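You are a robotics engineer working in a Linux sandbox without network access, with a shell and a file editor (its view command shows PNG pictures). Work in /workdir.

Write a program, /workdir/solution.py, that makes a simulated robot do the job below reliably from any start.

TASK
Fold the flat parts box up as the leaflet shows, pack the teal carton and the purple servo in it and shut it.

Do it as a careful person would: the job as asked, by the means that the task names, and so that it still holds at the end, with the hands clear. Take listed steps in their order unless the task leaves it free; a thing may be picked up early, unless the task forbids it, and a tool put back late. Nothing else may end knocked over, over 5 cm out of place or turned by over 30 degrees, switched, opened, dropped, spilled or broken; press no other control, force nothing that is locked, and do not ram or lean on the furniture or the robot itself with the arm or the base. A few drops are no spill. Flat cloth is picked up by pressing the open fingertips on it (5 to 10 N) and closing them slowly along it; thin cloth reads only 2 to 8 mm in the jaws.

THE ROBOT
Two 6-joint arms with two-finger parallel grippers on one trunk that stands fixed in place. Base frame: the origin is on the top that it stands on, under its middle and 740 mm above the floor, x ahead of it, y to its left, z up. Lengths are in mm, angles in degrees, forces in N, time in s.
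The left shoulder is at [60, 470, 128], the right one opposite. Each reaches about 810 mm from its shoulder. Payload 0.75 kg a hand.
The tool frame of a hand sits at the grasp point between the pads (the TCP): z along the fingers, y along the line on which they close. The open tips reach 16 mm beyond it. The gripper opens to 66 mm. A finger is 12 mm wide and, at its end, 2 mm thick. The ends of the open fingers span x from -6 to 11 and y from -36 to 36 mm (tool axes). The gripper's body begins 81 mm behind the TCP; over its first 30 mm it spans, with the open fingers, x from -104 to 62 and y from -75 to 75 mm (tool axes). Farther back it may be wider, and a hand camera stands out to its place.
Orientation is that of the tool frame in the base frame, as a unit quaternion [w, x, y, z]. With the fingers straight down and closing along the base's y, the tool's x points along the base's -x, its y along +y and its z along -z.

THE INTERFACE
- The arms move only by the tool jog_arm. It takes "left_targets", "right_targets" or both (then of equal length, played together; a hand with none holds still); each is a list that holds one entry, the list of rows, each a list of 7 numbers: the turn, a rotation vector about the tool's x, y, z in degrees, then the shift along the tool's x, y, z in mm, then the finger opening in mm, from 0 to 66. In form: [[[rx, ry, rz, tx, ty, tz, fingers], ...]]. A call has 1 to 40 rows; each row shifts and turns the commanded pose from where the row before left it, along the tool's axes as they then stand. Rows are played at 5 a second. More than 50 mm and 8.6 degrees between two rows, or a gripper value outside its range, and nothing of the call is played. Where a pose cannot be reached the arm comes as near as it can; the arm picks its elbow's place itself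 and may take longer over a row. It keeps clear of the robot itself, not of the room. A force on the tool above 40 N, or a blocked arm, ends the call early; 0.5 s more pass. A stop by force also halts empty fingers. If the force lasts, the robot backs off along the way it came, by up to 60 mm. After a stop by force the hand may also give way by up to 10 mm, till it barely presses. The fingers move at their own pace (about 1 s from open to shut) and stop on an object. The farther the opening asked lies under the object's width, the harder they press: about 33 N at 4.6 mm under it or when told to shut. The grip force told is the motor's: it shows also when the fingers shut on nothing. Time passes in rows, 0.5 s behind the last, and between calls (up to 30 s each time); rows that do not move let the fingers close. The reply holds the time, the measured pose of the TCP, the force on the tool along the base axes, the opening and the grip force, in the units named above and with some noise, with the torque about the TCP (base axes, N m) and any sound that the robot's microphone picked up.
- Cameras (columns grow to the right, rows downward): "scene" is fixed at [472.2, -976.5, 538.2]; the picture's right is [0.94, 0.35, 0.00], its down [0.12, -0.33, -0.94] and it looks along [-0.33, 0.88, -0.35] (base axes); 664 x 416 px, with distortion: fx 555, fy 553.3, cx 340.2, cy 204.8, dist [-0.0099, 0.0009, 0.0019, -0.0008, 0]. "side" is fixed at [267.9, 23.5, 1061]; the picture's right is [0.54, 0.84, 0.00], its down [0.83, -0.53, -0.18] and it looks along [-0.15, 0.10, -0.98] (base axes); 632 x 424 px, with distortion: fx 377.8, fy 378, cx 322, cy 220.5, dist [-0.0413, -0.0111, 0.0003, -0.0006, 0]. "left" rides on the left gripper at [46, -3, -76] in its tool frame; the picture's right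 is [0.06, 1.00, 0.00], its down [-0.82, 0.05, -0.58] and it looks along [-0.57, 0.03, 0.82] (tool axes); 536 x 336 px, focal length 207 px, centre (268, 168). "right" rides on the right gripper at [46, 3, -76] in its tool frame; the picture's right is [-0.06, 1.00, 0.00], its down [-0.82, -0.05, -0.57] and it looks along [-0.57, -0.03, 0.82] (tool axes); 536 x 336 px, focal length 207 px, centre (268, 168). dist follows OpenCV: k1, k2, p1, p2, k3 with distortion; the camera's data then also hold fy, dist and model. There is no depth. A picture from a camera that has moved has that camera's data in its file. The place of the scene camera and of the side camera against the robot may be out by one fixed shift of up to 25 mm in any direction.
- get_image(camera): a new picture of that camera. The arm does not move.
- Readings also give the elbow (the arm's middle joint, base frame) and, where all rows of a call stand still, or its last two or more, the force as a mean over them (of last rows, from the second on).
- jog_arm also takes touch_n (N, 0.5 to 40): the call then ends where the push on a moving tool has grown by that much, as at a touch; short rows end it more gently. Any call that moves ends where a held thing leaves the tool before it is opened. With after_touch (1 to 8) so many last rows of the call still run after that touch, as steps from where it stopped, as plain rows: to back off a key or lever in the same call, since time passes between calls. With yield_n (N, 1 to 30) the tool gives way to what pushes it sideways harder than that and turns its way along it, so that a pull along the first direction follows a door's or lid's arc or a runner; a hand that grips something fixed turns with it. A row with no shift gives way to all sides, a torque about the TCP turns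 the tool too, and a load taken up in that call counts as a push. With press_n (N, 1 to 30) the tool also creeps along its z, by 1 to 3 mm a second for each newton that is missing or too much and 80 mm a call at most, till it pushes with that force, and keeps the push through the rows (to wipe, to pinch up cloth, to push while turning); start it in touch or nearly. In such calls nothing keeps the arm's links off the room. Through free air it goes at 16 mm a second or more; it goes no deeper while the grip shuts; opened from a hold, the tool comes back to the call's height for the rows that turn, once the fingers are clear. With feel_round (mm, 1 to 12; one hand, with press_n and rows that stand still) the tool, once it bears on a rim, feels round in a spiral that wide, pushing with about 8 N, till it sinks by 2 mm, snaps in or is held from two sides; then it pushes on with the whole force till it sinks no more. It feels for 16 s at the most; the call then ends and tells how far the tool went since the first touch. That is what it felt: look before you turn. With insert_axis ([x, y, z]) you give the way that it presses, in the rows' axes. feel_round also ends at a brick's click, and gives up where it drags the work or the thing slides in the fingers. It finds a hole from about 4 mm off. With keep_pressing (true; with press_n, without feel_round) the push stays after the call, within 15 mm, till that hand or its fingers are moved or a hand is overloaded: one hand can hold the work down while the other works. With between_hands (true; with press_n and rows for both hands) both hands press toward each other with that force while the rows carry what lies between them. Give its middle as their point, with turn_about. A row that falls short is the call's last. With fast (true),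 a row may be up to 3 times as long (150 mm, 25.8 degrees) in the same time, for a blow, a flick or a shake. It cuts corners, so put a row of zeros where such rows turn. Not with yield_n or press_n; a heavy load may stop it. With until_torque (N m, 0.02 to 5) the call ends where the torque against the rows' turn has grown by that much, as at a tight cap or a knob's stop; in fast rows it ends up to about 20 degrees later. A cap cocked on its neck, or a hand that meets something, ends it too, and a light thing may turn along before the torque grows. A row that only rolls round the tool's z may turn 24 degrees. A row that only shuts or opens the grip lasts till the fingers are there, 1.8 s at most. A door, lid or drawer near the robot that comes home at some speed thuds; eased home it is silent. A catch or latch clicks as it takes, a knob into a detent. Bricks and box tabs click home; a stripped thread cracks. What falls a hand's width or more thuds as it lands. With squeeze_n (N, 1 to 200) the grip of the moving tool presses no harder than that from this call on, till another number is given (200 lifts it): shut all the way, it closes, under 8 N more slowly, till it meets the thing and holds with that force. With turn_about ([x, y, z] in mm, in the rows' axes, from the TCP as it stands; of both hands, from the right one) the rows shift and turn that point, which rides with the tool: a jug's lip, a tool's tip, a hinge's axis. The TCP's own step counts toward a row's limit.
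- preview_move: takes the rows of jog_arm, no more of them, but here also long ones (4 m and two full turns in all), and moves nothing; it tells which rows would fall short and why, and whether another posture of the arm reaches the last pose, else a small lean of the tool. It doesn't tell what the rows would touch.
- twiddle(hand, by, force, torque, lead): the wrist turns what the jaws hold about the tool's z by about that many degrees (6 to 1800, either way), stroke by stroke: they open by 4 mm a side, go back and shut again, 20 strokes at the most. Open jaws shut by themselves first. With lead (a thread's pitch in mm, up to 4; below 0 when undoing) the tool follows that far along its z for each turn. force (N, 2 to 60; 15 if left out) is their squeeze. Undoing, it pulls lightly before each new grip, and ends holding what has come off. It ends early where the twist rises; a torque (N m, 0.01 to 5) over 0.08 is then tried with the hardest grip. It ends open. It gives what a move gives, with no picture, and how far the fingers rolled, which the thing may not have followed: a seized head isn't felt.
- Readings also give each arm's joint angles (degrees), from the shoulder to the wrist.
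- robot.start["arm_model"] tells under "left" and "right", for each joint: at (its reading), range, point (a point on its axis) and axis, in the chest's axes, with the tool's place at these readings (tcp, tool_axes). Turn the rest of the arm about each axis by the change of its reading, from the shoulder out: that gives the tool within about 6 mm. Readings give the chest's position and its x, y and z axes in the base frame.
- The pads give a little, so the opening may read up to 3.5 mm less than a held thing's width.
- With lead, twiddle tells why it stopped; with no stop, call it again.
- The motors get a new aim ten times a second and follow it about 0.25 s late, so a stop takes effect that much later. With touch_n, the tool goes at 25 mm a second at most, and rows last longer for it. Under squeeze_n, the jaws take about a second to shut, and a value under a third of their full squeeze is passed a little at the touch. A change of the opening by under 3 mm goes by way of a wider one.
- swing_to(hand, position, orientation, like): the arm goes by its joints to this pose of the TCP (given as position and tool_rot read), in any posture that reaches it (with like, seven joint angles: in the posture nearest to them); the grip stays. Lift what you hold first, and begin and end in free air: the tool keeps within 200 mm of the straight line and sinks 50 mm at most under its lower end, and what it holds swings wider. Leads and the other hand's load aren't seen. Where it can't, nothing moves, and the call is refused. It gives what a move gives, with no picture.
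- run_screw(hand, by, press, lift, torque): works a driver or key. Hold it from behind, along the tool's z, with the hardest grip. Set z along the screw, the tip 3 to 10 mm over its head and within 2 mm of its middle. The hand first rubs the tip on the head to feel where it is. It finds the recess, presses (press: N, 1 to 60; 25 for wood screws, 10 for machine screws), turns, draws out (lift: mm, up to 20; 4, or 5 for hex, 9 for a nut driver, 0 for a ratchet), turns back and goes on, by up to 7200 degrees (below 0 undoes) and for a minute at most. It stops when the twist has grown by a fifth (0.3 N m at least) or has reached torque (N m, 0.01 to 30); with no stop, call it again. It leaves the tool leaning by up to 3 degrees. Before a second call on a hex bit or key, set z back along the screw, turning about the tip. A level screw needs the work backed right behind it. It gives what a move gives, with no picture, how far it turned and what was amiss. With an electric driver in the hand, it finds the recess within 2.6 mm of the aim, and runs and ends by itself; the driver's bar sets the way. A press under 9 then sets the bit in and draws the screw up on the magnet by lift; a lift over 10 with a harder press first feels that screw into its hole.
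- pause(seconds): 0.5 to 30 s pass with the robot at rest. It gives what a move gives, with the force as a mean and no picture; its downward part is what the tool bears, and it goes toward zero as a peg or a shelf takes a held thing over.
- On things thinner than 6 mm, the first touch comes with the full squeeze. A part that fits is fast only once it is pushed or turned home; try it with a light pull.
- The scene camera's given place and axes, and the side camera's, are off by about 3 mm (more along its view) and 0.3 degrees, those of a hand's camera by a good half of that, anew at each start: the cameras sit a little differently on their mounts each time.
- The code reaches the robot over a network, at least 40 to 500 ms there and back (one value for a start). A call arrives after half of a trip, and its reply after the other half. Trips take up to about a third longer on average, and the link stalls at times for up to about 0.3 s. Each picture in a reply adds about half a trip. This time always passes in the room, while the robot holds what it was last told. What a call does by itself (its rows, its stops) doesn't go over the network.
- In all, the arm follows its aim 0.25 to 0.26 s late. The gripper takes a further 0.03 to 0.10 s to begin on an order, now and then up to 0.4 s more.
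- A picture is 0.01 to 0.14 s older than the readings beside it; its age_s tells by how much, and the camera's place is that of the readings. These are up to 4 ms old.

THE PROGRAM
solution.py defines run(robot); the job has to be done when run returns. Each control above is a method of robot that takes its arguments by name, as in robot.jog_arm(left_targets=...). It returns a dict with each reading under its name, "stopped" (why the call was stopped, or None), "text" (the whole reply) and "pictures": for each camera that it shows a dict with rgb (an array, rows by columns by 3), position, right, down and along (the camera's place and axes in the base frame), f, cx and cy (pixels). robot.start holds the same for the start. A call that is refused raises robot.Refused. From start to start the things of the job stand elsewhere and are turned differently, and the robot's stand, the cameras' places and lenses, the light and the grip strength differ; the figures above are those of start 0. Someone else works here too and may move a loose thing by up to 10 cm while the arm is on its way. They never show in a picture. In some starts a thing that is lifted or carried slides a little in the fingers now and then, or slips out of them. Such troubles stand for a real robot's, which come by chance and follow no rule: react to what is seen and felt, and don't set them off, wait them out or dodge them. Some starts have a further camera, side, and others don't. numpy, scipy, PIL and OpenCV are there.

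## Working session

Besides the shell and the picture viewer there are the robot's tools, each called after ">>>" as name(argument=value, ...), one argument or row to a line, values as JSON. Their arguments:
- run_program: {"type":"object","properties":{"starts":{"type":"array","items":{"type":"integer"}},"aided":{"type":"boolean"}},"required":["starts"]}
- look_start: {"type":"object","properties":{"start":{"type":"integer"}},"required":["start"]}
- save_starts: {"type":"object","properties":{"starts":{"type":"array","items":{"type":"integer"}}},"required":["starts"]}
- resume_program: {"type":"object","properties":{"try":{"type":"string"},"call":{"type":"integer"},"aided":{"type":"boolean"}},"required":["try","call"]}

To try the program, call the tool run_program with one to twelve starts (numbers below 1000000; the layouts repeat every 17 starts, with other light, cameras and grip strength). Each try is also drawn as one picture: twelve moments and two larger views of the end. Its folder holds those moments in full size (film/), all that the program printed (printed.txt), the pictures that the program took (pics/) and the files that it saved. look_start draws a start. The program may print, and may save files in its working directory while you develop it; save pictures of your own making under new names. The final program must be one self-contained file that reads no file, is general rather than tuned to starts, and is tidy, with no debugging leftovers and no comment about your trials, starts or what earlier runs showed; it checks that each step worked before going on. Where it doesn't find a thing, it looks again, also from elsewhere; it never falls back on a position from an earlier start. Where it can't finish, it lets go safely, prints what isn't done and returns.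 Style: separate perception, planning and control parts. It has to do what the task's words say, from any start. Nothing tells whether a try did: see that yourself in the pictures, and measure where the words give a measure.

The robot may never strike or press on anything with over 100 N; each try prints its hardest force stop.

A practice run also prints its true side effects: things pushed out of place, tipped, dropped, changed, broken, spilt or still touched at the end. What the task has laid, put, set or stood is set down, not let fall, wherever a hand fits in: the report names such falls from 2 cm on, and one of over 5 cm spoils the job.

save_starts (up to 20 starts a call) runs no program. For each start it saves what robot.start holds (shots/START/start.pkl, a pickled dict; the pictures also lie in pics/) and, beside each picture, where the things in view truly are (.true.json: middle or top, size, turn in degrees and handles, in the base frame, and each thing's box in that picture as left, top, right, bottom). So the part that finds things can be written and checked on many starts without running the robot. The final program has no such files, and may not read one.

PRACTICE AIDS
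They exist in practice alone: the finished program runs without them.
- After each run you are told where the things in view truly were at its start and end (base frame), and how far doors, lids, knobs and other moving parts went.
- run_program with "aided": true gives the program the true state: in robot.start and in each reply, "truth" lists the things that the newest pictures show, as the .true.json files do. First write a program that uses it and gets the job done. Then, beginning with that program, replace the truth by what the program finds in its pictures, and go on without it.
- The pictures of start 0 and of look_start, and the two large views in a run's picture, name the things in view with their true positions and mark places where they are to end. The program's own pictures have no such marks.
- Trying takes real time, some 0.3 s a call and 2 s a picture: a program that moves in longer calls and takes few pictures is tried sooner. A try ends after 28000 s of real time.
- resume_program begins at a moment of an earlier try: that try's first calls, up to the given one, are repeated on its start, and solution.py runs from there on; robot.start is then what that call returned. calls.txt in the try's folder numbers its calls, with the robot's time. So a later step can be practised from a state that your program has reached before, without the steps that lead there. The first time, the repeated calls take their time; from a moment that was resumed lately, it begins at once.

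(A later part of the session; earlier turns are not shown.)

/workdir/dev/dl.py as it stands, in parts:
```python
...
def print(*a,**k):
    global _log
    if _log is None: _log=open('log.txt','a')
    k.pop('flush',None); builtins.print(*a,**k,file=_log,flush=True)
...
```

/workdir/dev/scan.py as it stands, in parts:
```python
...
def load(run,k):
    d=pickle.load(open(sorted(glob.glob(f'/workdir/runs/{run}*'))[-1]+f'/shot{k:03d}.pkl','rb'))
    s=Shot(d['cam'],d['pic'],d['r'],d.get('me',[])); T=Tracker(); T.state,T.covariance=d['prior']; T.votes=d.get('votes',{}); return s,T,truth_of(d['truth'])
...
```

```bash
cd /workdir; cat src/c_tracker.py dev/hook.py
```

```text
# ======================================================================================
# Perception
# ======================================================================================


CORNER = (8.0, 33.5)  # tool x and y of the fingertip corner that the hand camera sees


class Shot:
    """One picture of a hand camera, with the readings that belong to it."""

    def __init__(self, hand, picture, reading, mount_errors):
        self.hand = hand
        self.rgb = np.ascontiguousarray(picture["rgb"])
        self.focal, self.centre = picture["f"], vec(picture["cx"], picture["cy"])
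        self.tool = tool_frame(reading, hand)
        axes = np.column_stack([picture[key] for key in ("right", "down", "along")])
        self.mount = self.tool.relative(Frame(axes, vec(*picture["position"])))
        error = self.mount_error(reading[hand + "_gripper_width"])
        if error is not None:
            mount_errors.append(error)
        if mount_errors:
            self.mount = Frame(self.mount.axes, self.mount.origin + np.median(mount_errors, 0))
        logs = np.log(self.rgb.astype(np.float32) + 8)
        self.free = self.clear_of_fingers(reading[hand + "_gripper_width"])
        red, blue = self.rgb[..., 0].astype(float), self.rgb[..., 2]
        dark = (red < 75) & (red < 1.5 * blue + 10)
        robot = cv2.dilate(cv2.morphologyEx(dark.astype(np.uint8), cv2.MORPH_OPEN,
                                            np.ones((7, 7))), np.ones((3, 3)))
        warm = (red > 1.15 * blue + 5) & self.free
        # Channels: brightness, greyness, usable, card-coloured.
        self.layers = np.dstack([logs[..., 1], logs[..., 2] - logs[..., 1],
                                 self.free & (robot == 0), warm]).astype(np.float32)

    def project(self, points):
        """Pixels of points given in the camera's frame."""
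        return points[..., :2] / np.maximum(points[..., 2:], 1.0) * self.focal + self.centre

    def mount_error(self, opening):
        """How far the camera sits from its given place, told by the open fingers' corners."""
        if opening < OPEN - 1.5:
            return None
        rows, sums = [], []
        for side in (-1, 1):
            corner = vec(CORNER[0], side * CORNER[1], TIP)
            left, top = np.rint(self.project(self.mount.inside(corner))).astype(int) - 18
            patch = cv2.resize(self.rgb[top:top + 36, left:left + 36, 0], None, fx=4, fy=4)
            finger, ground = np.percentile(patch, [10, 70])
            if np.percentile(patch[:12], 5) < 0.75 * ground or ground < 2 * finger:
                return None
            down, across = np.nonzero(patch < (finger + ground) / 2)
            apex = np.argmin(down + 0.7 * side * across)
            pixel = vec(left + (across[apex] + 0.5) / 4, top + (down[apex] + 0.5) / 4)
            ray = self.mount.axes @ unit([*((pixel - self.centre) / self.focal), 1])
            rows.append(np.eye(3) - np.outer(ray, ray))
            sums.append(rows[-1] @ (corner - self.mount.origin))
        error = np.linalg.lstsq(np.vstack(rows), np.concatenate(sums), rcond=None)[0]
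        fits = norm(np.vstack(rows) @ error - np.concatenate(sums)) < 1.0
        return error if fits and norm(error) < 9 else None

    def clear_of_fingers(self, opening):
        mask = np.ones(self.rgb.shape[:2], np.uint8)
        outline = [(8, -1, 17), (8, 5, 17), (17, 32, -35), (17, 150, -35), (-20, 150, -68),
                   (-20, -1, -68), (-8, -1, 17)]
        for side in (-1, 1):
            corners = np.array(outline, float) + [0, opening / 2, 0]
            pixels = self.project(self.mount.inside(corners * [1, side, 1]))
            cv2.fillPoly(mask, [np.rint(pixels).astype(np.int32)], 0)
        return mask > 0

    def sample(self, image, pixels):
        grid = np.clip(pixels - 0.5, -99, 999).astype(np.float32).reshape(len(pixels), -1, 2)
        values = cv2.remap(image, grid, None, cv2.INTER_LINEAR)
        return values.reshape(pixels.shape[:-1] + image.shape[2:])


Match = namedtuple("Match", "pieces pixels normals scale offsets strength usable")


class Tracker:
    """Kalman filter over the box's pose, its fold angles and each hand's pose error.

    It is corrected by matching the model's creases and cut edges to a picture.
    """

    BOX = np.arange(6)  # x, y, z, pitch, roll, yaw
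    ERROR = {"left": np.arange(6, 12), "right": np.arange(12, 18)}
    FOLDS = 18

    def __init__(self):
        self.state = np.zeros(self.FOLDS + len(NAMES))
        spread = [0.05] * 6 + [6, 6, 6, 2.5, 2.5, 3] * 2 + [0.05] * len(NAMES)
        self.covariance = np.diag(np.square(spread))
        self.votes, self.margins = {}, {}
        self.random = np.random.default_rng(0)

    # ---- what is believed

    def box(self, state=None):
        x, y, z, pitch, roll, yaw = (self.state if state is None else state)[self.BOX]
        return Frame(turn(yaw * Z) @ turn([pitch, roll, 0]), vec(x, y, z))

    def angle(self, name):
        return self.state[self.FOLDS + NAMES.index(name)]

    def panel(self, name):
        """The frame that maps flat-blank coordinates of a panel into the box frame."""
        return panel_frames(self.state[self.FOLDS:])[name]

    def true_tool(self, hand, read, state=None):
        error = (self.state if state is None else state)[self.ERROR[hand]]
        return Frame(turn(error[3:]) @ read.axes, read.origin + error[:3])

    def read_tool(self, hand, true):
        error = self.state[self.ERROR[hand]]
        return Frame(turn(error[3:]).T @ true.axes, true.origin - error[:3])

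    def camera(self, shot, state=None):
        return self.true_tool(shot.hand, shot.tool, state).carry(shot.mount)

    # ---- what the robot's own actions change

    def assume(self, index, value, spread):
        self.state[index] = value
        self.covariance[index, :] = self.covariance[:, index] = 0
        self.covariance[index, index] = np.square(spread)

    def folds_of(self, name):
        """The state's entries for a fold; the two creases of the wall's top go together."""
        return [self.FOLDS + NAMES.index(each) for each in (("top", "inner") if name == "top" else [name])]

    def expect(self, name, angle, spread):
        self.assume(self.folds_of(name), angle, spread)
        self.votes.pop(name, None)

    def doubt(self, name, low, high, likely):
        """A fold has been worked on: its angle is open until the pictures agree on one."""
        angles = np.arange(low, high + 0.1, 1.5)
        self.expect(name, likely, 0.05)
        self.votes[name] = (angles, -np.abs(angles - likely) / 60)

    def place_box(self, x, y, yaw, spread, yaw_spread):
        self.assume([0, 1, 5], (x, y, yaw), (spread, spread, yaw_spread))

    def loosen(self, index, spread):
        self.covariance[index, index] += np.square(spread)

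    def loosen_box(self, spread, yaw_spread):
        self.loosen([0, 1, 5], (spread, spread, yaw_spread))

    def loosen_hand(self, hand, shift, turned):
        """A hand's error wanders about zero as the hand moves."""
        index, usual = self.ERROR[hand], np.repeat([7.0, 2.8], 3)
        change = np.repeat([2 + 0.008 * shift + 0.02 * turned, 0.5 + 0.012 * turned], 3)
        kept = np.sqrt(1 - np.minimum(change / usual, 0.9) ** 2)
        self.state[index] *= kept
        self.covariance[index, :] *= kept[:, None]
        self.covariance[:, index] *= kept
        self.loosen(index, usual * np.sqrt(1 - kept ** 2))

    # ---- matching

    def lines(self, shot, state, pieces):
        """The chosen edge pieces in the box frame, and the camera there."""
        frames = panel_frames(state[self.FOLDS:])
        camera = self.box(state).relative(self.camera(shot, state))
        panel = EDGES.panel[pieces]
        axes = np.array([frame.axes for frame in frames.values()])[panel]
        origins = np.array([frame.origin for frame in frames.values()])[panel]
        middle, span, outward = (np.einsum("nij,nj->ni", axes, column[pieces])
                                 for column in EDGES[:3])
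        middle += origins
        sight, face = camera.origin - middle, axes[:, :, 2]
        on_face = EDGES.crease[pieces] | ((sight * outward).sum(1) < 0)
        middle += face * (np.sign((sight * face).sum(1)) * on_face * BOARD / 2)[:, None]
        return middle, span, outward, camera, frames

    def match(self, shot, state, pieces, reach):
        """How much the picture looks like each piece, at offsets across it (in pixels)."""
        middle, span, outward, camera, frames = self.lines(shot, state, pieces)
        pixels = shot.project(camera.inside(middle))
        along = shot.project(camera.inside(middle + span / 2)) - shot.project(
            camera.inside(middle - span / 2))
        length = np.linalg.norm(along, axis=1)
        normals = along[:, ::-1] * [1, -1] / (length[:, None] + 1e-9)
        gain = ((shot.project(camera.inside(middle + outward)) - pixels) * normals).sum(1)
        normals *= np.where(gain < 0, -1, 1)[:, None]
        depth = camera.inside(middle)[:, 2]
        size = vec(*shot.rgb.shape[1::-1])
        keep = (depth > 30) & (length > 2) & (np.abs(pixels - size / 2) < size / 2 + reach).all(1)
        keep[keep] = ~hidden_by_panels(middle[keep], camera.origin, frames)
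        if not keep.any():
            return None
        pieces, pixels, normals, along = pieces[keep], pixels[keep], normals[keep], along[keep]
        scale = shot.focal / depth[keep]

        offsets = np.arange(-reach - 7, reach + 7.1, 0.5)
        taps = np.linspace(-0.45, 0.45, 7)
        values = shot.sample(shot.layers, pixels[:, None, None]
                             + normals[:, None, None] * offsets[:, None, None]
                             + along[:, None, None] * taps[:, None])
        usable = minimum_filter1d(values[..., 2].min(2), 11, axis=1) > 0.5
        light, grey, _, warm = np.moveaxis(values.mean(2), -1, 0)

        def derivative(profile, width, order):
            centred = profile - profile.mean(1, keepdims=True)
            return gaussian_filter1d(centred, 2 * width, 1, order, truncate=5) * (2 * width) ** order

        thin, wide = derivative(light, 1.1, 2), derivative(light, 2.2, 2)
        step = np.abs(derivative(light, 1.2, 1))
        close = (scale > 1.2)[:, None]
        groove = np.where(close, wide, derivative(light, 1.4, 2)) - 0.35 * step
        lying = ((middle[keep, 2] < 5) & (np.abs(outward[keep, 2]) < 0.2))[:, None]
        folded = (np.abs(state[self.FOLDS + EDGES.panel[pieces]]) > 20)[:, None]
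        crease = np.where(folded, np.maximum(groove / 0.025, step / 0.05), groove / 0.012)
        flat_cut = np.maximum(-derivative(grey, 1.2, 1) / 0.015, (thin - 0.35 * step) / 0.04)
        raised_cut = np.maximum(np.where(close, wide, thin) / 0.06, step / 0.09)
        strength = np.where(EDGES.crease[pieces, None], crease,
                            np.where(lying, flat_cut, raised_cut))
        on_card = np.maximum(np.roll(warm, 8, 1), np.roll(warm, -8, 1)) > 0.5
        strength = np.tanh(strength).clip(0) * on_card * usable
        return Match(pieces, pixels, normals, scale, offsets, strength, usable)

    def jacobian(self, shot, state, found, index):
        def across(trial):
            middle, _, _, camera, _ = self.lines(shot, trial, found.pieces)
            return (shot.project(camera.inside(middle)) * found.normals).sum(1)

        here, steps = across(state), np.eye(len(state))[index] * 0.01
        return np.column_stack([(across(state + step) - here) / 0.01 for step in steps]).clip(-40, 40)

    def search_pose(self, shot, state, pieces):
        """Cross-entropy search over the box's and the hand's pose, coarse to fine."""
        index = np.r_[self.BOX, self.ERROR[shot.hand]]
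        prior = self.covariance[np.ix_(index, index)]
        information = np.linalg.inv(prior)
        state = state.copy()
        for reach, share in ((32, 1.5), (20, 0.4), (10, 0.08), (5, 0.01)):
            found = self.match(shot, state, pieces, reach)
            if found is None:
                break
            jacobian = self.jacobian(shot, state, found, index)
            expected = np.median(np.sqrt(((jacobian @ prior) * jacobian).sum(1) * share))
            mean, spread = np.zeros(len(index)), prior * share
            rows = np.arange(len(jacobian))
            evidence = found.strength - 0.15 * found.usable
            for k in range(7):
                width = max(0.5, min(expected / 3, reach / 7) * 0.75 ** k)
                smooth = gaussian_filter1d(evidence, 2 * width, 1) * np.sqrt(width + 0.5)
                trials = mean + self.random.standard_normal((1200, len(index))) @ np.linalg.cholesky(spread).T
                trials[0] = mean
                columns = np.rint((trials @ jacobian.T - found.offsets[0]) * 2).astype(int)
                away = trials + (state - self.state)[index]
                scores = smooth[rows, columns.clip(0, len(found.offsets) - 1)].sum(1)
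                scores -= 0.25 * ((away @ information) * away).sum(1)
                best = trials[np.argsort(-scores)[:60]]
                mean, spread = best.mean(0), np.cov(best.T) * 1.3 + prior * 1e-5
            state[index] += mean
        return state

    @staticmethod
    def peaks(found, slack=0.0):
        """For each piece: the offset and strength of its best match nearby, and if it shows."""
        tolerance = (1.0 + 1.2 * found.scale + slack)[:, None]
        weighted = found.strength * np.exp(-0.5 * (found.offsets / tolerance) ** 2)
        columns = weighted.argmax(1)
        return found.offsets[columns], weighted.max(1), found.usable[:, len(found.offsets) // 2]

    def evidence(self, shot, state, pieces, known=None):
        """Points for the pieces that show and against those that should. Pieces that fall
        on a line which the `known` ones already explain count for nothing."""
        found = self.match(shot, state, pieces, 4)
        if found is None:
            return 0.0, 0
        _, strength, shows = self.peaks(found)
        if known is not None:
            gap = found.pixels[:, None] - known.pixels
            shows = shows & ~((np.abs((gap * known.normals).sum(2)) < 2 + known.scale)
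                              & (np.linalg.norm(gap, axis=2) < 9 * known.scale)
                              & (np.abs(found.normals @ known.normals.T) > 0.95)).any(1)
        return float((strength - 0.42)[shows].sum()), int(shows.sum())

    def pieces_of(self, names):
        """Which pieces move when these panels turn."""
        moving = np.zeros(len(EDGES.panel), bool)
        for name in names:
            members = family(name)
            moving |= np.isin(EDGES.panel, members) & ~(EDGES.crease & (EDGES.panel == members[0]))
        return moving

    def fold_evidence(self, shot, name, angles):
        """How well a panel's edges match the picture at each of these fold angles."""
        open_children = [other for other in self.votes if NAMES.index(other) in family(name)[1:]]
        pieces = np.flatnonzero(self.pieces_of([name]) & ~self.pieces_of(open_children))
        known = self.match(shot, self.state, np.flatnonzero(~self.pieces_of(self.votes)), 4)
        trial, scores = self.state.copy(), []
        for angle in angles:
            trial[self.folds_of(name)] = angle
            scores.append(self.evidence(shot, trial, pieces, known)[0])
        return np.array(scores)

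    def vote(self, shot):
        """Add a picture's say on the doubted folds, and close those that it makes clear."""
        for name in [name for name in NAMES if name in self.votes]:
            angles, votes = self.votes[name]
            votes += self.fold_evidence(shot, name, angles)
            best = angles[np.argmax(gaussian_filter1d(votes, 1.0))]
            self.state[self.folds_of(name)] = best
            rival = votes[np.abs(angles - best) > 10].max(initial=0.0)
            self.margins[name] = votes.max() - max(rival, 0.0)
            if self.margins[name] > 4:
                self.expect(name, best, 2)

    def refine(self, shot, state, pieces):
        """Iterated Kalman correction from the pieces that match; the filter stays as it is."""
        covariance = self.covariance
        index = np.r_[self.BOX, self.ERROR[shot.hand], self.FOLDS + 1:len(state)]
        for slack in (1.0, 0.0):
            found = self.match(shot, state, pieces, 6)
            if found is None:
                break
            offsets, strength, _ = self.peaks(found, slack)
            good = strength > 0.35
            if good.sum() < 6:
                break
            jacobian = np.zeros((good.sum(), len(state)))
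            jacobian[:, index] = self.jacobian(shot, state, found, index)[good]
            noise = np.diag(((0.8 + 1.2 * found.scale[good]) / strength[good]) ** 2)
            cross = self.covariance @ jacobian.T
            gain = np.linalg.solve(jacobian @ cross + noise, cross.T).T
            state = self.state + gain @ (offsets[good] + jacobian @ (state - self.state))
            covariance = self.covariance - gain @ cross.T
        return state, (covariance + covariance.T) / 2

    def fit(self, shot):
        """The best explanation of a picture: its score, pieces in view, state and covariance."""
        pieces = np.flatnonzero(~self.pieces_of(self.votes))
        state, covariance = self.refine(shot, self.search_pose(shot, self.state, pieces), pieces)
        return (*self.evidence(shot, state, pieces), state, covariance)

    def correct(self, shot):
        """Take in a picture; tells whether the box was recognised in it."""
        best, before = None, self.covariance.copy()
        for spread in (1.0, 6.0, 18.0):
            self.loosen_box(spread, spread / 5)
            result = self.fit(shot)
            best = result if best is None or result[0] > best[0] + 2 else best
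            if best[0] > 0.25 * best[1] and best[1] >= 20:
                break
        score, count, state, covariance = best
        self.quality, self.covariance = (score, count), before
        if count < 15 or score < 0.12 * count:
            return False
        self.state, self.covariance = state, covariance
        self.vote(shot)
        return True
exec(open('/workdir/dev/lib.py').read())
import builtins,copy
_lf=open('log.txt','a')
def log(*a): builtins.print(*a,file=_lf,flush=True)
def ii(v): return '('+' '.join('%.0f'%a for a in v)+')'
class Counter:
    def __init__(s,r,n=0): s.r=r; s.n=n; s.last=None; s.Refused=r.Refused; s.start=r.start
    def __getattr__(s,k):
        f=getattr(s.r,k)
        def g(**kw):
            s.n+=1; s.last=f(**kw)
            if s.last.get('stopped'): log(f'   !{s.n}',s.last['stopped'][:60])
            for l in s.last['text'].split('\n'):
                if 'sound' in l or 'click' in l: log('   SOUND',l[:100])
            return s.last
        return g
G={'job':None,'k':0,'shot':None}
_move=Arms.move
def move(self,hand,poses,**kw):
    ok=_move(self,hand,poses,**kw); r=self.reading; j=G['job']
    fr=sys._getframe(1)
    while fr.f_code.co_name in("press",): fr=fr.f_back
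    who=fr.f_code.co_name+str(fr.f_lineno)
    extra=[l[:110] for l in r['text'].split('\n') if not l.startswith(('time','left_','right_','chest','left joints','right joints','stopped in','stops so far'))]
    quiet=G.get('quiet') or fr.f_code.co_name in('travel','settle','lift','hold')+G.get('mute',())
    if not quiet or not ok or extra:
        B=j.tracker.box(); lag=(tool_frame(r,hand).origin-self.aim[hand].origin)@B.axes
        log(f"#{self.robot.n} {who} {'N' if hand==j.near else 'F'} {ii(j.tip(hand))} lag{ii(lag)} F{ii(self.force(hand)@B.axes)} g{self.opening(hand):.0f}", '' if ok else 'q'+ii(np.array(r[hand+'_joint angles'])[[0,1,3,4,5,6]]),(r['stopped'] or '')[:70],*extra)
    if not ok:
        G['fails']=G.get('fails',0)+1
        if G['fails']>G.get('maxfails',1): raise Unfinished('dev: too many failed moves')
    return ok
Arms.move=move
_shot=Arms.shot
def shot(self,hand):
    s=_shot(self,hand); G['k']+=1; r=self.robot.last; s.truth=r.get('truth'); s.k=G['k']
    pickle.dump(dict(cam=hand,pic=r['pictures'][hand],truth=s.truth,r={k:v for k,v in self.reading.items() if k not in('pictures','text')},prior=(self.tracker.state.copy(),self.tracker.covariance.copy()),votes=copy.deepcopy(self.tracker.votes),me=list(self.mount_errors[hand])),open(f"shot{G['k']:03d}.pkl",'wb'))
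    return s
Arms.shot=shot
_correct=Tracker.correct
def correct(self,s,*a,**k):
    opened=list(self.votes); ok=_correct(self,s,*a,**k); b,ang=truth_of(s.truth); st=self.state
    cv2.imwrite(f"ov{s.k:03d}.jpg",overlay(self,s))
    old=G.setdefault('ang',{}); txt=[]
    for n in NAMES[1:]:
        e=self.angle(n); t=ang.get(n)
        if t is None:
            if abs(e-old.get(n,0))>2.5: txt.append(f"{short(n)}~{e:.0f}"); old[n]=e
        elif abs(t-old.get(n,0))>2.5 or abs(t-e)>4 or n in opened:
            txt.append(f"{short(n)}={t:.0f}/{e:.0f}"+(f"[{self.margins.get(n,0):.0f}]" if n in opened else '')); old[n]=t
        if t is not None:
            G.setdefault('true',{})[n]=t
            if G.get('cheat') and n not in self.votes and abs(t-e)>6: self.assume([18+NAMES.index(n)],t,2)
    if not(G.get('quiet') and ok and not txt): log(f"  L{s.k}{s.hand[0]} {'' if ok else 'LOST'} {self.quality[0]:.0f}/{self.quality[1]} {ii(st[[0,1,5]])}",('T'+ii([*b['centre'][:2],b['yaw']])+(f" tilt{b['tilt']}" if b['tilt'] else '')) if b else '',*txt)
    return ok
Tracker.correct=correct
def peek(j,*cams):
    for c in cams:
        r=j.arms.robot.get_image(camera=c); b,ang=truth_of(r.get('truth'))
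        log('  peek',c,b and (ii([*b['centre'],b['yaw']]),b['tilt']),*[f"{short(n)}={t:.0f}" for n,t in ang.items() if abs(t)>1])
def begin(robot,resume=None):
    if resume:
        d=pickle.load(open(glob.glob('/workdir/runs/'+resume[0]+'*')[0]+f'/state_{resume[1]}.pkl','rb'))
        c=Counter(robot,d['n']); r=c.pause(seconds=.5); j=Job(c,r); j.__dict__.update(d['job'])
        j.tracker.state,j.tracker.covariance=d['T']; j.arms.asked=d['asked']; j.arms.mount_errors=d['me']; j.arms.pressing=d.get('pressing',{j.far:25})
        for h in HANDS: j.arms.aim[h]=Frame(*d['aim'][h])
    else:
        c=Counter(robot); j=Job(c,robot.start)
    G['job']=j; return j
def from_truth(j):
    b,_=truth_of(j.arms.robot.start['truth']); j.tracker.place_box(*b['centre'][:2],b['yaw'],4,2)
    j.lane=np.sign(b['centre'][1]); j.near,j.far=HANDS if j.lane>0 else HANDS[::-1]
    g=j.arms.goal(j.far); j.arms.move(j.far,[Pose(Frame(g.axes,vec(220,-j.lane*260,220)))],free=True)
def stages(j,*names):
    for n in names:
        a=j.arms; log(f"== {n} call {a.robot.n} t{a.reading['time']:.0f}")
        pickle.dump(dict(n=a.robot.n,job={k:v for k,v in j.__dict__.items() if k not in('arms','tracker')},T=(j.tracker.state,j.tracker.covariance),asked=a.asked,me=a.mount_errors,pressing=a.pressing,aim={h:tuple(a.aim[h]) for h in HANDS}),open(f'state_{n}.pkl','wb'))
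        if n=='end': break
        try: getattr(j,n)()
        except Unfinished as e: log('UNFINISHED',e); break

_measure=Job.measure
def measure(self,hand,name,*a,**k):
    e=_measure(self,hand,name,*a,**k); t=G.get('true',{}).get(name)
    if G.get('cheat') and t is not None and abs(t-e)>6:
        log('  CHEAT',short(name),round(e),t); self.tracker.expect(name,t,2); e=t
    return e
Job.measure=measure

def true_angle(j,name,cam='scene'):
    r=j.arms.robot.get_image(camera=cam); return truth_of(r.get('truth'))[1].get(name)

def dev(self,hand): now(self,hand)
Job.dev=dev

_pick=Job.pick_up_edge
def pick(self,*a,**k):
    r=_pick(self,*a,**k); log(f'  picked {r:.0f}'); return r
Job.pick_up_edge=pick

def resync(j):
    A={}; B=None
    for c in('scene','left','right'):
        b,ang=truth_of(j.arms.robot.get_image(camera=c).get('truth')); A.update(ang); B=b or B
    j.tracker.place_box(*B['centre'][:2],B['yaw'],3,1)
    for n,t in A.items(): j.tracker.assume([18+NAMES.index(n)],t,2)
    G['ang']=dict(A); G['nowang']=dict(A)
    log('  resync',ii([*B['centre'],B['yaw']]),*[f"{short(n)}={t:.0f}" for n,t in A.items() if abs(t)>1])
def now(j,cam='scene'):
    b,ang=truth_of(j.arms.robot.get_image(camera=cam).get('truth')); old=G.setdefault('nowang',{})
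    log('  now',b and 'T'+ii([*b['centre'],b['yaw'],b['tilt']]),*[f"{short(n)}={t:.0f}" for n,t in ang.items() if abs(t-old.get(n,0))>1.5]); old.update(ang)
    return b,ang
def reaim(j):
    for h in HANDS: j.arms.aim[h]=tool_frame(j.arms.reading,h)
```

```bash
cd /workdir; cat dev/lib.py dev/L dev/ov.py; cat solution.py; ls runs | tail -8; ls start0 start0/pics shots/4 shots/4/pics
```

```text
import glob,pickle,sys,time,os
os.environ['OPENBLAS_NUM_THREADS']='1'
exec(compile(''.join(open(f).read() for f in sorted(glob.glob('/workdir/src/[a-z]_*.py'))),'/workdir/tmp/built.py','exec'))
open('/workdir/tmp/built.py','w').write(''.join(open(f).read() for f in sorted(glob.glob('/workdir/src/[a-z]_*.py'))))
np.set_printoptions(precision=1,suppress=True,linewidth=200)
TN={'front wall':'front','wall top':'top','inner wall':'inner','back wall':'back','lid':'lid','lid flap':'flap'}
for s_,w_ in((-1,'left'),(1,'right')):
    TN[w_+' side']=('side',s_); TN[w_+' lid wing']=('wing',s_); TN[w_+' front ear']=('ear',s_,-1); TN[w_+' back ear']=('ear',s_,1)
def short(n): return n if isinstance(n,str) else n[0][0]+''.join('+' if a>0 else '-' for a in n[1:])
def truth_of(tr):
    b=None; a={}
    for t in tr or []:
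        n=t['name'].replace('flat parts box','').strip()
        if n=='': b=t
        elif n in TN: a[TN[n]]=t['now']
    return b,a
def overlay(T,shot,state=None,k=2):
    st=T.state if state is None else state
    im=cv2.resize(shot.rgb[...,::-1],None,fx=k,fy=k); f=T.match(shot,st,np.arange(len(EDGES.panel)),4)
    cs,_=cv2.findContours(cv2.resize((~shot.free).astype(np.uint8),None,fx=k,fy=k),cv2.RETR_LIST,cv2.CHAIN_APPROX_SIMPLE); cv2.drawContours(im,cs,-1,(255,128,0),1)
    if f:
        o,s,v=T.peaks(f)
        for p,a,b in zip(f.pixels,s,v):
            if b: cv2.circle(im,tuple((p*k).astype(int)),3,(0,200,0) if a>.42 else(0,0,255),-1)
    return im
def sheet(ims,cols=3,W=600,name='/workdir/tmp/m.png'):
    ims=[cv2.resize(a,(W,int(W*ims[0].shape[0]/ims[0].shape[1])),interpolation=cv2.INTER_AREA) for a in ims]
    while len(ims)%cols: ims.append(ims[0]*0)
    cv2.imwrite(name,np.vstack([np.hstack(ims[i:i+cols]) for i in range(0,len(ims),cols)]))
#!/bin/bash
n=$(ls -d /workdir/runs/* | tail -1 | sed 's/.*runs\///; s/_.*//')
for r in /workdir/runs/${1:-$n}_*; do echo $r; sed 's/  */ /g; s/\[ /[/g' $r/log.txt | cut -c1-${W:-230}; tail -1 $r/calls.txt; done
import sys,glob,cv2,numpy as np
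run=sorted(glob.glob('/workdir/runs/%s*'%sys.argv[1]))[-1]; cols=int(sys.argv[3]) if len(sys.argv)>3 else 3; W=int(sys.argv[4]) if len(sys.argv)>4 else 520
ims=[]
for k in sys.argv[2].split(','):
    f=f'{run}/ov{int(k):03d}.jpg' if k.isdigit() else sorted(glob.glob(f'{run}/film/*'))[int(k[1:])] if k[0]=='f' else sorted(glob.glob(f'{run}/pics/*{"scene" if k[0]=="s" else "side"}.png'))[int(k[1:])]
    a=cv2.resize(cv2.imread(f),(W,int(W*.627)),interpolation=cv2.INTER_AREA); cv2.putText(a,k,(5,20),0,.6,(0,255,255),2); ims.append(a)
while len(ims)%cols: ims.append(ims[0]*0)
cv2.imwrite('/workdir/tmp/m.png',np.vstack([np.hstack(ims[i:i+cols]) for i in range(0,len(ims),cols)]))
exec(open('/workdir/dev/hook.py').read())
def run(robot):
    G['cheat']=1; G['maxfails']=3; G['quiet']=1
    j=begin(robot,('035_start4','fold_front')); resync(j); reaim(j); a=j.arms; F=j.far
    j.travel(F,j.at((0,-150,100),j.across(F,-7),OPEN),height=100)
    j.let_go(j.near); j.hold(j.near,0,55,j.across(j.near,8)); j.drag(j.near,vec(155,-180))
    s=t=-1
    def finger(angle,z=None,radius=46):
        gap = 1.5 + 6 * abs(sin(angle)) + 4 * max(0, -cos(angle))
        x = 96 - radius * sin(angle) + gap * cos(angle); y = EAR_Y + radius * cos(angle) + gap * sin(angle)
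        z = z or np.interp(angle, (60, 90, 120, 150), ( 31, 31, 25, 18))
        return j.at((s * x, t * y, z), j.axes(F, s * np.interp(angle, (45, 90, 150), (10, 0, -8)), -22, s*t*np.interp(angle, (60, 120), (0, 25))),36, s * X)
    def e(txt):
        b,ang=truth_of(a.robot.get_image(camera=F).get('truth')); log(txt,'t%.0f'%a.reading['time'],ang.get(('ear',-1,-1)),ang.get(('side',-1)),ii(a.force(F)))
    j.travel(F,Pose(finger(45,85).frame,OPEN),height=90); j.look(F)
    a.move(F,[finger(45,80),finger(45,30)],step=20); a.settle(F,finger(45,30),4); e('start')
    def cycle(peak,hold):
        a.move(F,[finger(x) for x in np.arange(60,peak,15)]+[finger(peak)],step=10); e(f' at{peak}')
        if hold: a.wait(hold); e(' held')
        a.move(F,[finger(x) for x in np.arange(peak,45,-15)]+[finger(45,30)],step=10); e('rest')
    cycle(95,0); cycle(115,0); cycle(145,0); cycle(145,0); cycle(145,25); a.wait(20); e('later'); cycle(100,25)
034_start12
034_start4
035_start12
035_start4
036_start4
037_start4
038_start4
039_start4
shots/4:
pics
start.pkl

shots/4/pics:
000_left.json
000_left.png
000_left.true.json
000_right.json
000_right.png
000_right.true.json
000_scene.json
000_scene.png
000_scene.true.json
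000_side.json
000_side.png
000_side.true.json

start0:
pics

start0/pics:
000_left.json
000_left.png
000_right.json
000_right.png
000_scene.json
000_scene.png
000_side.json
000_side.png
```

View /workdir/start0/pics/000_side.png

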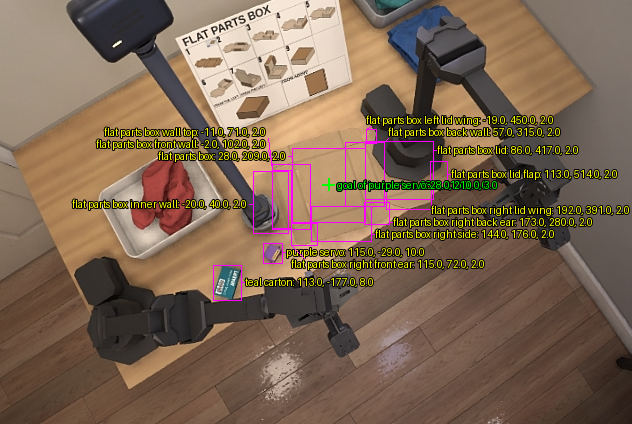

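```bash
cd /workdir; W=200 dev/L 038; ls runs/038_start4 runs/038_start4/film runs/038_start4/pics; cat shots/4/pics/000_side.true.json | python3 -c "
import json,sys
d=json.load(sys.stdin)
for t in (d if isinstance(d,list) else d.get('things',d)): print(t)" | cut -c1-330
```

```text
/workdir/runs/038_start4
 resync (161 -161 2 -174) e--=80 e++=87 e-+=85 s-=75 e+-=71 s+=72
 L1r 46/97 (161 -166 -174) T(159 -163 -174)
#163 keep_pressing630 N (2 57 3) lag(2 1 4) F(1 4 26) g0 
#164 keep_pressing631 N (2 56 3) lag(2 1 4) F(3 5 19) g0 
#165 drag736 N (-1 70 4) lag(1 0 4) F(4 7 21) g0 
#166 keep_pressing631 N (2 56 4) lag(1 0 4) F(6 9 18) g0 
== fold_front call 166 t270
 L2l 41/91 (164 -181 -174) T(164 -174 -174)
 L3l 20/49 (164 -180 -174) T(164 -173 -174)
#174 raise_front_wall905 F (1 -176 5) lag(1 -0 4) F(1 -3 9) g66 
#175 raise_front_wall906 F (0 -168 4) lag(1 -7 4) F(1 -16 4) g66 
#176 raise_front_wall908 F (0 -147 52) lag(-0 -4 0) F(0 -16 -0) g66 
 now T(164 -174 1 -174 0) inner=16 top=30 front=4
#178 raise_front_wall911 F (1 -181 28) lag(1 0 -4) F(-1 15 -3) g66 
 L4l 10/22 (164 -180 -174) T(164 -173 -174) top=11/6[8] inner=3/6
#181 raise_front_wall917 F (-0 -129 70) lag(0 -4 6) F(1 -15 0) g66 
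 now T(164 -173 2 -174 0) inner=14 top=28 front=19
#183 raise_front_wall919 F (-0 -64 111) lag(-0 -4 8) F(2 -17 -2) g66 
 now T(164 -173 2 -174 0) inner=10 top=22 front=70 e--=83 e+-=82
#185 raise_front_wall921 F (-2 -3 108) lag(-2 -2 21) F(1 -19 5) g66 
 now T(164 -173 1 -174 0) inner=15 top=32 front=96 e--=112 e+-=109
#187 raise_front_wall923 F (1 -130 137) lag(2 -1 -5) F(-0 10 -4) g66 
 L5l 21/45 (165 -180 -174) T(164 -173 -174) front=50/28[3] top=15/28[3] inner=4/28
 L6l 61/126 (164 -182 -174) T(164 -173 -174) front=50/66[3] top=15/28[6] inner=4/28
== advance call 190 t311
#192 drag736 N (-2 -2 3) lag(0 1 4) F(-4 -3 9) g0 
#193 keep_pressing631 N (1 54 3) lag(0 1 4) F(-1 1 14) g0 
 L7l 24/54 (159 -126 -174) T(160 -117 -174) front=46/38[2] inner=4/15
== tuck_inner_wall call 194 t321
 L8l 19/46 (159 -126 -174) T(160 -117 -174) front=46/31[0]
#198 tuck_inner_wall945 F (22 -62 66) lag(-0 -0 9) F(-0 -17 7) g55 
 now T(160 -117 1 -174 0) top=42 inner=22 front=97 e+-=120 e--=121
#200 tuck_inner_wall948 F (21 -56 64) lag(-0 10 31) F(-1 -14 20) g44 
 now T(160 -117 1 -174 0) inner=34 top=38 e+-=126 e--=125
#202 tuck_inner_wall950 F (21 -63 61) lag(-1 15 35) F(0 -3 23) g0 
 now T(160 -117 1 -174 0) top=49 inner=23 front=101 e+-=142 e--=142 s-=72
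#204 tuck_inner_wall952 F (21 -65 62) lag(-1 13 35) F(-1 -10 22) g0 
 now T(160 -117 1 -174 0) top=55 inner=18 front=98 e+-=138 e--=138
#206 tuck_inner_wall954 F (21 -72 57) lag(-1 6 31) F(-0 -4 22) g29 
 now T(160 -117 1 -174 0) top=65 inner=16 front=105 e+-=159 s+=70 s-=70 e--=159
 L9l 5/42 (157 -124 -175) T(160 -117 -174) s-=67/75 e--=95/79 s+=66/71 e+-=96/71 front=82/84[4] top=49/42[2] inner=16/42
== end call 209 t344
 peek scene ('(160 -117 2 -174)', 0) inner=16 top=49 e++=87 e-+=85 front=81 e+-=95 s+=66 e--=94 s-=68
210 346.4 s get_image
runs/038_start4:
calls.txt
film
film.png
log.txt
ov001.jpg
ov002.jpg
ov003.jpg
ov004.jpg
ov005.jpg
ov006.jpg
ov007.jpg
ov008.jpg
ov009.jpg
pics
printed.txt
shot001.pkl
shot002.pkl
shot003.pkl
shot004.pkl
shot005.pkl
shot006.pkl
shot007.pkl
shot008.pkl
shot009.pkl
solution.py
state_advance.pkl
state_end.pkl
state_fold_front.pkl
state_tuck_inner_wall.pkl

runs/038_start4/film:
00_250s.png
01_253s.png
02_253s.png
03_267s.png
04_287s.png
05_304s.png
06_304s.png
07_321s.png
08_340s.png
09_346s.png
10_346s.png
11_346s.png

runs/038_start4/pics:
189_scene.json
189_scene.png
190_left.json
190_left.png
191_right.json
191_right.png
195_right.json
195_right.png
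203_left.json
203_left.png
205_left.json
205_left.png
213_left.json
213_left.png
215_left.json
215_left.png
218_left.json
218_left.png
220_left.json
220_left.png
223_left.json
223_left.png
225_left.json
225_left.png
227_left.json
227_left.png
232_left.json
232_left.png
234_left.json
234_left.png
237_left.json
237_left.png
239_left.json
239_left.png
241_left.json
241_left.png
244_left.json
244_left.png
246_left.json
246_left.png
248_left.json
248_left.png
249_scene.json
249_scene.png
{'name': 'flat parts box', 'centre': [182.0, -202.0, 2.0], 'size': [183.0, 163.0, 3.0], 'yaw': -176.0, 'tilt': 0, 'foot_top_z': [0.0, 3.0], 'box': [330, 190, 416, 286]}
{'name': 'teal carton', 'centre': [59.0, 181.0, 8.0], 'size': [82.0, 52.0, 16.0], 'yaw': -84.0, 'tilt': 0, 'foot_top_z': [0.0, 16.0], 'box': [143, 256, 191, 286]}
{'name': 'flat parts box inside', 'top': [182.0, -204.0, 3.0], 'size': [156.0, 126.0], 'yaw': -176.0}
{'name': 'purple servo', 'centre': [138.0, 244.0, 10.0], 'size': [54.0, 43.0, 20.0], 'yaw': -82.0, 'tilt': 0, 'foot_top_z': [0.0, 20.0], 'box': [129, 217, 160, 240]}
{'name': 'flat parts box left front ear', 'centre': [294.0, -86.0, 2.0], 'handles': [[281.0, -64.0, 2.0]], 'moves': 'turns', 'axis': [1.0, 0.07, 0.0], 'pivot': [297.0, -115.0, 2.0], 'now': -0.0, 'shut_open': [90.0, 0.0], 'box': [307, 164, 337, 190]}
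{'name': 'red t-shirt', 'centre': [337.0, 247.0, 40.0], 'corners': [[224.0, 276.0, 7.0], [378.0, 161.0, 66.0], [430.0, 209.0, 50.0], [328.0, 370.0, 7.0]], 'top_z': 109.0, 'box': [118, 86, 208, 182]}
{'name': 'flat parts box inner wall', 'centre': [169.0, -27.0, 2.0], 'handles': [[168.0, -7.0, 2.0]], 'moves': 'turns', 'axis': [1.0, 0.07, 0.0], 'pivot': [171.0, -56.0, 2.0], 'now': -0.0, 'shut_open': [90.0, 0.0], 'box': [266, 190, 302, 277]}
{'name': 'box leaflet', 'centre': [470.0, -198.0, 133.0], 'size': [420.0, 193.0, 265.0], 'yaw': -81.0, 'tilt': 0, 'foot_top_z': [0.0, 265.0], 'box': [278, -1, 524, 150]}
{'name': 'flat parts box wall top', 'centre': [172.0, -59.0, 2.0], 'moves': 'turns', 'axis': [1.0, 0.07, 0.0], 'pivot': [172.0, -63.0, 2.0], 'now': -0.0, 'shut_open': [90.0, 0.0], 'box': [295, 190, 306, 278]}
{'name': 'white basket', 'centre': [325.0, 265.0, 30.0], 'size': [290.0, 220.0, 60.0], 'yaw': -90.0, 'tilt': 0, 'foot_top_z': [0.0, 60.0], 'box': [67, 74, 233, 198]}
{'name': 'flat parts box front wall', 'centre': [174.0, -91.0, 2.0], 'moves': 'turns', 'axis': [1.0, 0.07, 0.0], 'pivot': [176.0, -121.0, 2.0], 'now': -0.0, 'shut_open': [90.0, 0.0], 'box': [299, 189, 335, 281]}
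{'name': 'flat parts box left side', 'centre': [303.0, -193.0, 2.0], 'moves': 'turns', 'axis': [0.07, -1.0, 0.0], 'pivot': [274.0, -195.0, 2.0], 'now': 0.0, 'shut_open': [90.0, 0.0], 'box': [336, 164, 415, 196]}
{'name': 'flat parts box left back ear', 'centre': [310.0, -300.0, 2.0], 'handles': [[301.0, -324.0, 2.0]], 'moves': 'turns', 'axis': [-1.0, -0.07, 0.0], 'pivot': [309.0, -271.0, 2.0], 'now': 0.0, 'shut_open': [90.0, 0.0], 'box': [414, 169, 444, 196]}
{'name': 'flat parts box back wall', 'centre': [191.0, -312.0, 2.0], 'moves': 'turns', 'axis': [-1.0, -0.07, 0.0], 'pivot': [188.0, -283.0, 2.0], 'now': -0.0, 'shut_open': [90.0, 0.0], 'box': [415, 196, 447, 288]}
{'name': 'flat parts box left lid wing', 'centre': [308.0, -413.0, 2.0], 'handles': [[328.0, -425.0, 2.0]], 'moves': 'turns', 'axis': [0.07, -1.0, 0.0], 'pivot': [285.0, -411.0, 2.0], 'now': 0.0, 'shut_open': [90.0, 0.0], 'box': [448, 178, 518, 203]}
{'name': 'flat parts box lid', 'centre': [198.0, -418.0, 2.0], 'moves': 'turns', 'axis': [-1.0, -0.07, 0.0], 'pivot': [193.0, -341.0, 2.0], 'now': 0.0, 'shut_open': [90.0, 0.0], 'box': [445, 199, 525, 285]}
```

```bash
cd /workdir; python3 dev/ov.py 038 f4,f6,f7,f8,f9,9 3 620; python3 - <<'E'
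import cv2
a=cv2.imread('/workdir/runs/038_start4/pics/249_scene.png'); print(a.shape)
E
ls tmp pics | head -60
```

```text
(416, 664, 3)
pics:

tmp:
T.npy
a.png
b.png
built.py
c.png
comp.py
f25.png
f44.png
fits.pkl
ft0.png
lay.py
lay2.py
m.png
m2.py
rect.py
scene0.png
scene1.png
side0.png
side1.png
tips.py
```

View /workdir/tmp/m.png

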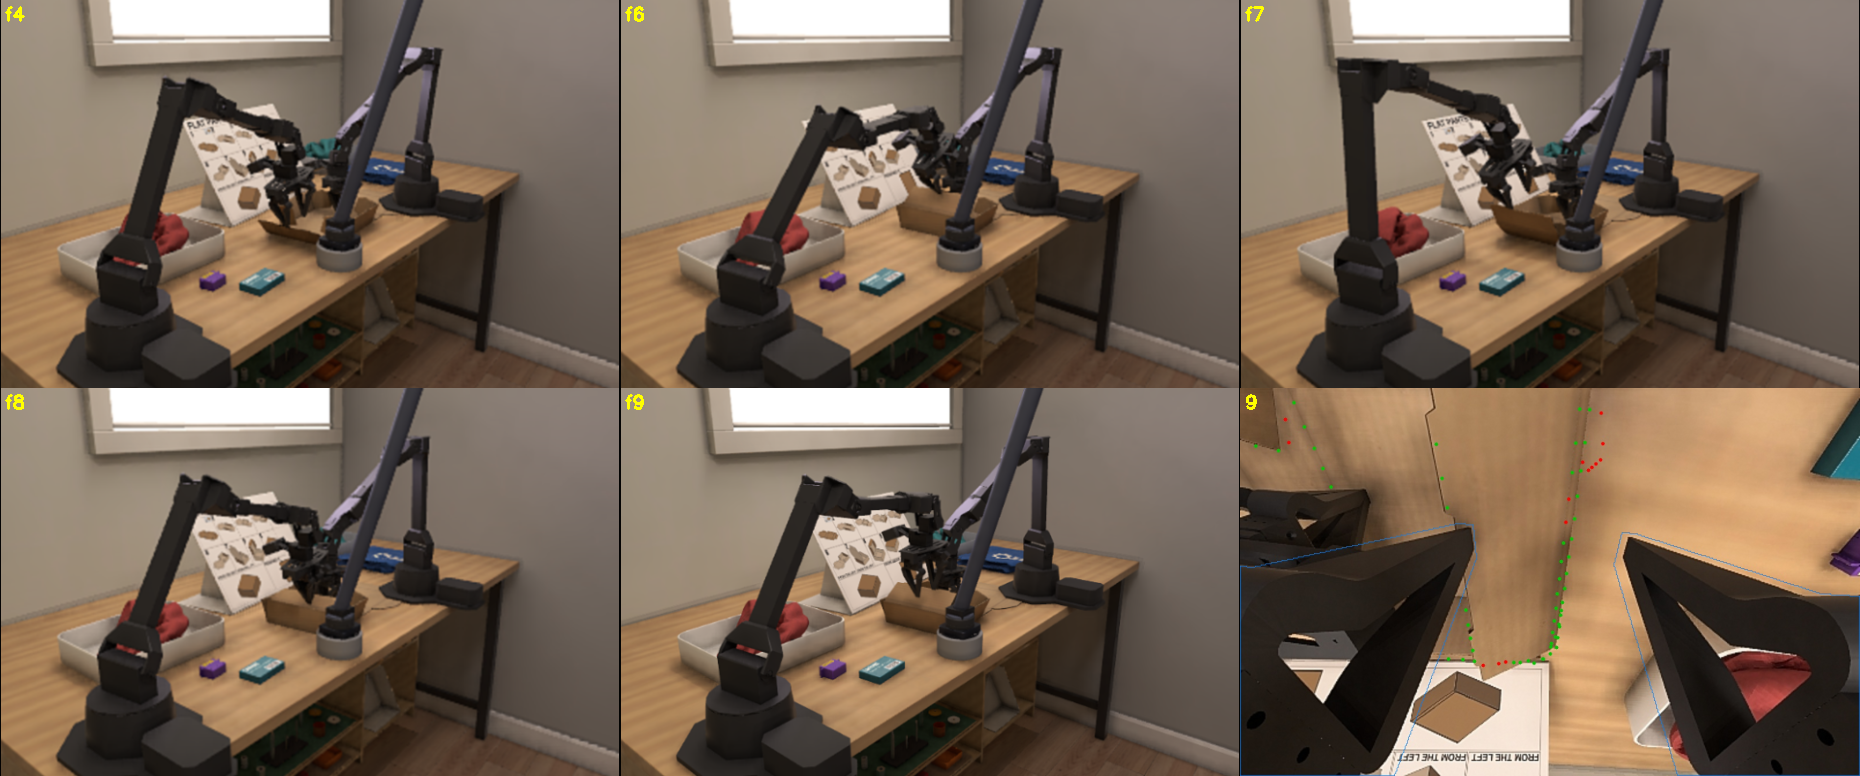

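```bash
cd /workdir; W=170 dev/L 035 | grep -v "^#\|keep_press" | grep "now\|==\|runs\|=" | head -90; W=150 dev/L 039 | tail -22
```

```text
/workdir/runs/035_start12
== prepare call 1 t1
== fold_sides call 9 t16
 L5r 23/53 (139 -211 175) T(140 -213 174) s-=10/10
 L6r 24/63 (138 -214 174) T(136 -215 172) s-=46/46[8]
 L7r 26/62 (137 -219 174) T(136 -223 173) s-=74/73[7]
 L9r 23/52 (161 -223 177) T(158 -224 177) s+=7/8
 L10r 24/55 (165 -223 179) T(164 -223 179) s+=49/50[8]
 L11r 28/59 (167 -223 179) T(164 -223 179) s+=84/82[1] e+-=-23/0 e++=-22/0
 L12r 25/55 (167 -224 179) T(164 -223 179) s+=84/84[20]
== fold_back_ears call 74 t130
 now T(148 -190 2 178 0) e-+=146 s-=68 e+-=-22 s+=82 e--=-2 e++=-22
 L14r 52/141 (145 -189 178) T(148 -190 178) s-=65/69 e-+=82/84[4]
 now T(148 -191 2 178 0) e++=150 s+=78 e-+=82 s-=65
 L16r 60/147 (145 -192 178) T(148 -191 178) s+=78/80 e++=84/86[4]
== fold_front_ears call 90 t167
 now T(153 -181 1 -179 0) e--=140 e++=84 s+=80
 L19l 47/114 (155 -184 181) T(153 -181 -179) e--=78/80[5]
 now T(195 -181 1 -180 0) e--=77
 L21l 51/119 (211 -183 172) T(209 -180 172) s+=84/81 e+-=3/2[1]
 L22l 52/120 (210 -183 172) T(209 -180 172) e+-=3/4[4]
 now T(209 -180 1 172 0) e+-=143
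 L24l 41/109 (208 -182 171) T(209 -180 172) s+=76/78 e+-=79/84[2]
 L25l 42/109 (208 -182 171) T(209 -180 172) e+-=79/84[5]
== fold_front call 136 t255
 L26l 17/47 (161 -185 172) T(162 -183 172) e+-=79/83
 peek scene ('(163 -182 2 172)', 0) e++=83 e-+=80 e+-=79 s+=76 e--=77 s-=66
/workdir/runs/035_start4
== prepare call 1 t2
== fold_sides call 8 t14
 L5r 23/54 (128 -205 180) T(128 -206 -179) s-=8/12
 L6r 24/63 (126 -207 179) T(124 -208 179) s-=50/50[9]
 L7r 23/63 (125 -207 179) T(124 -208 179) s-=85/86[5] e--=-35/0 e-+=-35/0
 L9r 25/52 (147 -211 182) T(145 -207 -178) s+=4/5
 L10r 29/62 (160 -208 184) T(157 -206 -176) s+=14/12
 L11r 25/54 (160 -211 184) T(157 -206 -176) s+=56/56[4]
 L12r 31/67 (160 -211 184) T(157 -206 -176) s+=84/82[4] e+-=-29/0 e++=-29/0
 L13r 30/66 (160 -210 184) T(157 -206 -176) s+=84/84[20]
== fold_back_ears call 90 t137
 now T(147 -179 2 -177 0) e-+=158 s-=82 e+-=-29 e--=-34 s+=83 e++=-29
 L15r 55/136 (145 -181 183) T(147 -180 -177) s-=82/82 e-+=87/90[5]
 now T(147 -181 2 -177 0) e++=157 s+=81 e-+=87
 L17r 53/140 (144 -184 183) T(147 -181 -177) s+=81/82 e++=87/90[5]
== fold_front_ears call 106 t171
 now T(155 -178 1 -176 0) e--=144 s-=75 e++=86
 L20l 51/119 (158 -184 184) T(155 -178 -176) s-=76/79 e--=79/85[4]
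 L21l 53/117 (158 -184 184) T(155 -178 -176) e--=79/85[7]
 L22l 68/158 (194 -188 183) T(199 -179 -176) e--=78/85
 now T(199 -179 2 -176 0) e--=78
 L23l 55/122 (211 -186 175) T(211 -178 176) s+=85/82 e+-=-7/-2[-0]
 L24l 52/112 (211 -185 176) T(211 -178 176) e+-=-7/-2[2]
 L25l 50/105 (211 -185 176) T(211 -178 176) e+-=-7/-2[3]
 L26l 80/172 (210 -185 176) T(211 -178 176) e+-=-7/-2
 now T(210 -178 2 176 0) e+-=151 s+=78
 L27l 44/107 (212 -183 176) T(210 -178 176) s+=75/80 e+-=83/86[4]
== fold_front call 153 t254
 L28l 20/52 (162 -184 177) T(161 -177 177) s+=75/79
 L29l 19/49 (163 -184 177) T(163 -177 177) s+=75/79 e+-=82/86
 peek scene ('(163 -177 2 176)', 0) e++=86 e-+=86 e--=78 s+=75 s-=76 e+-=82
/workdir/runs/039_start4
 resync (161 -161 2 -174) e--=80 e++=87 e-+=85 s-=75 e+-=71 s+=72
start t278 79.5 75.1 (0 -1 4)
 at95 t280 85.9 75.1 (-2 13 0)
rest t282 80.2 75.1 (4 -14 -5)
 at115 t285 108.0 75.2 (-3 15 1)
rest t287 80.2 75.7 (5 -15 -5)
 at145 t291 142.6 75.7 (-2 17 1)
rest t294 81.3 75.5 (2 -12 -6)
 at145 t298 144.1 75.5 (-2 13 2)
rest t302 82.5 74.8 (1 -10 -5)
 at145 t305 142.8 74.8 (-3 17 1)
 held t331 144.3 74.8 (-1 3 1)
rest t334 85.5 74.3 (4 -14 -5)
later t355 85.5 74.3 (1 -4 -4)
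 at100 t357 94.9 74.3 (-2 14 0)
 held t383 96.7 74.3 (-0 2 1)
rest t385 85.5 74.5 (5 -15 -5)
202 385.2 s get_image
```

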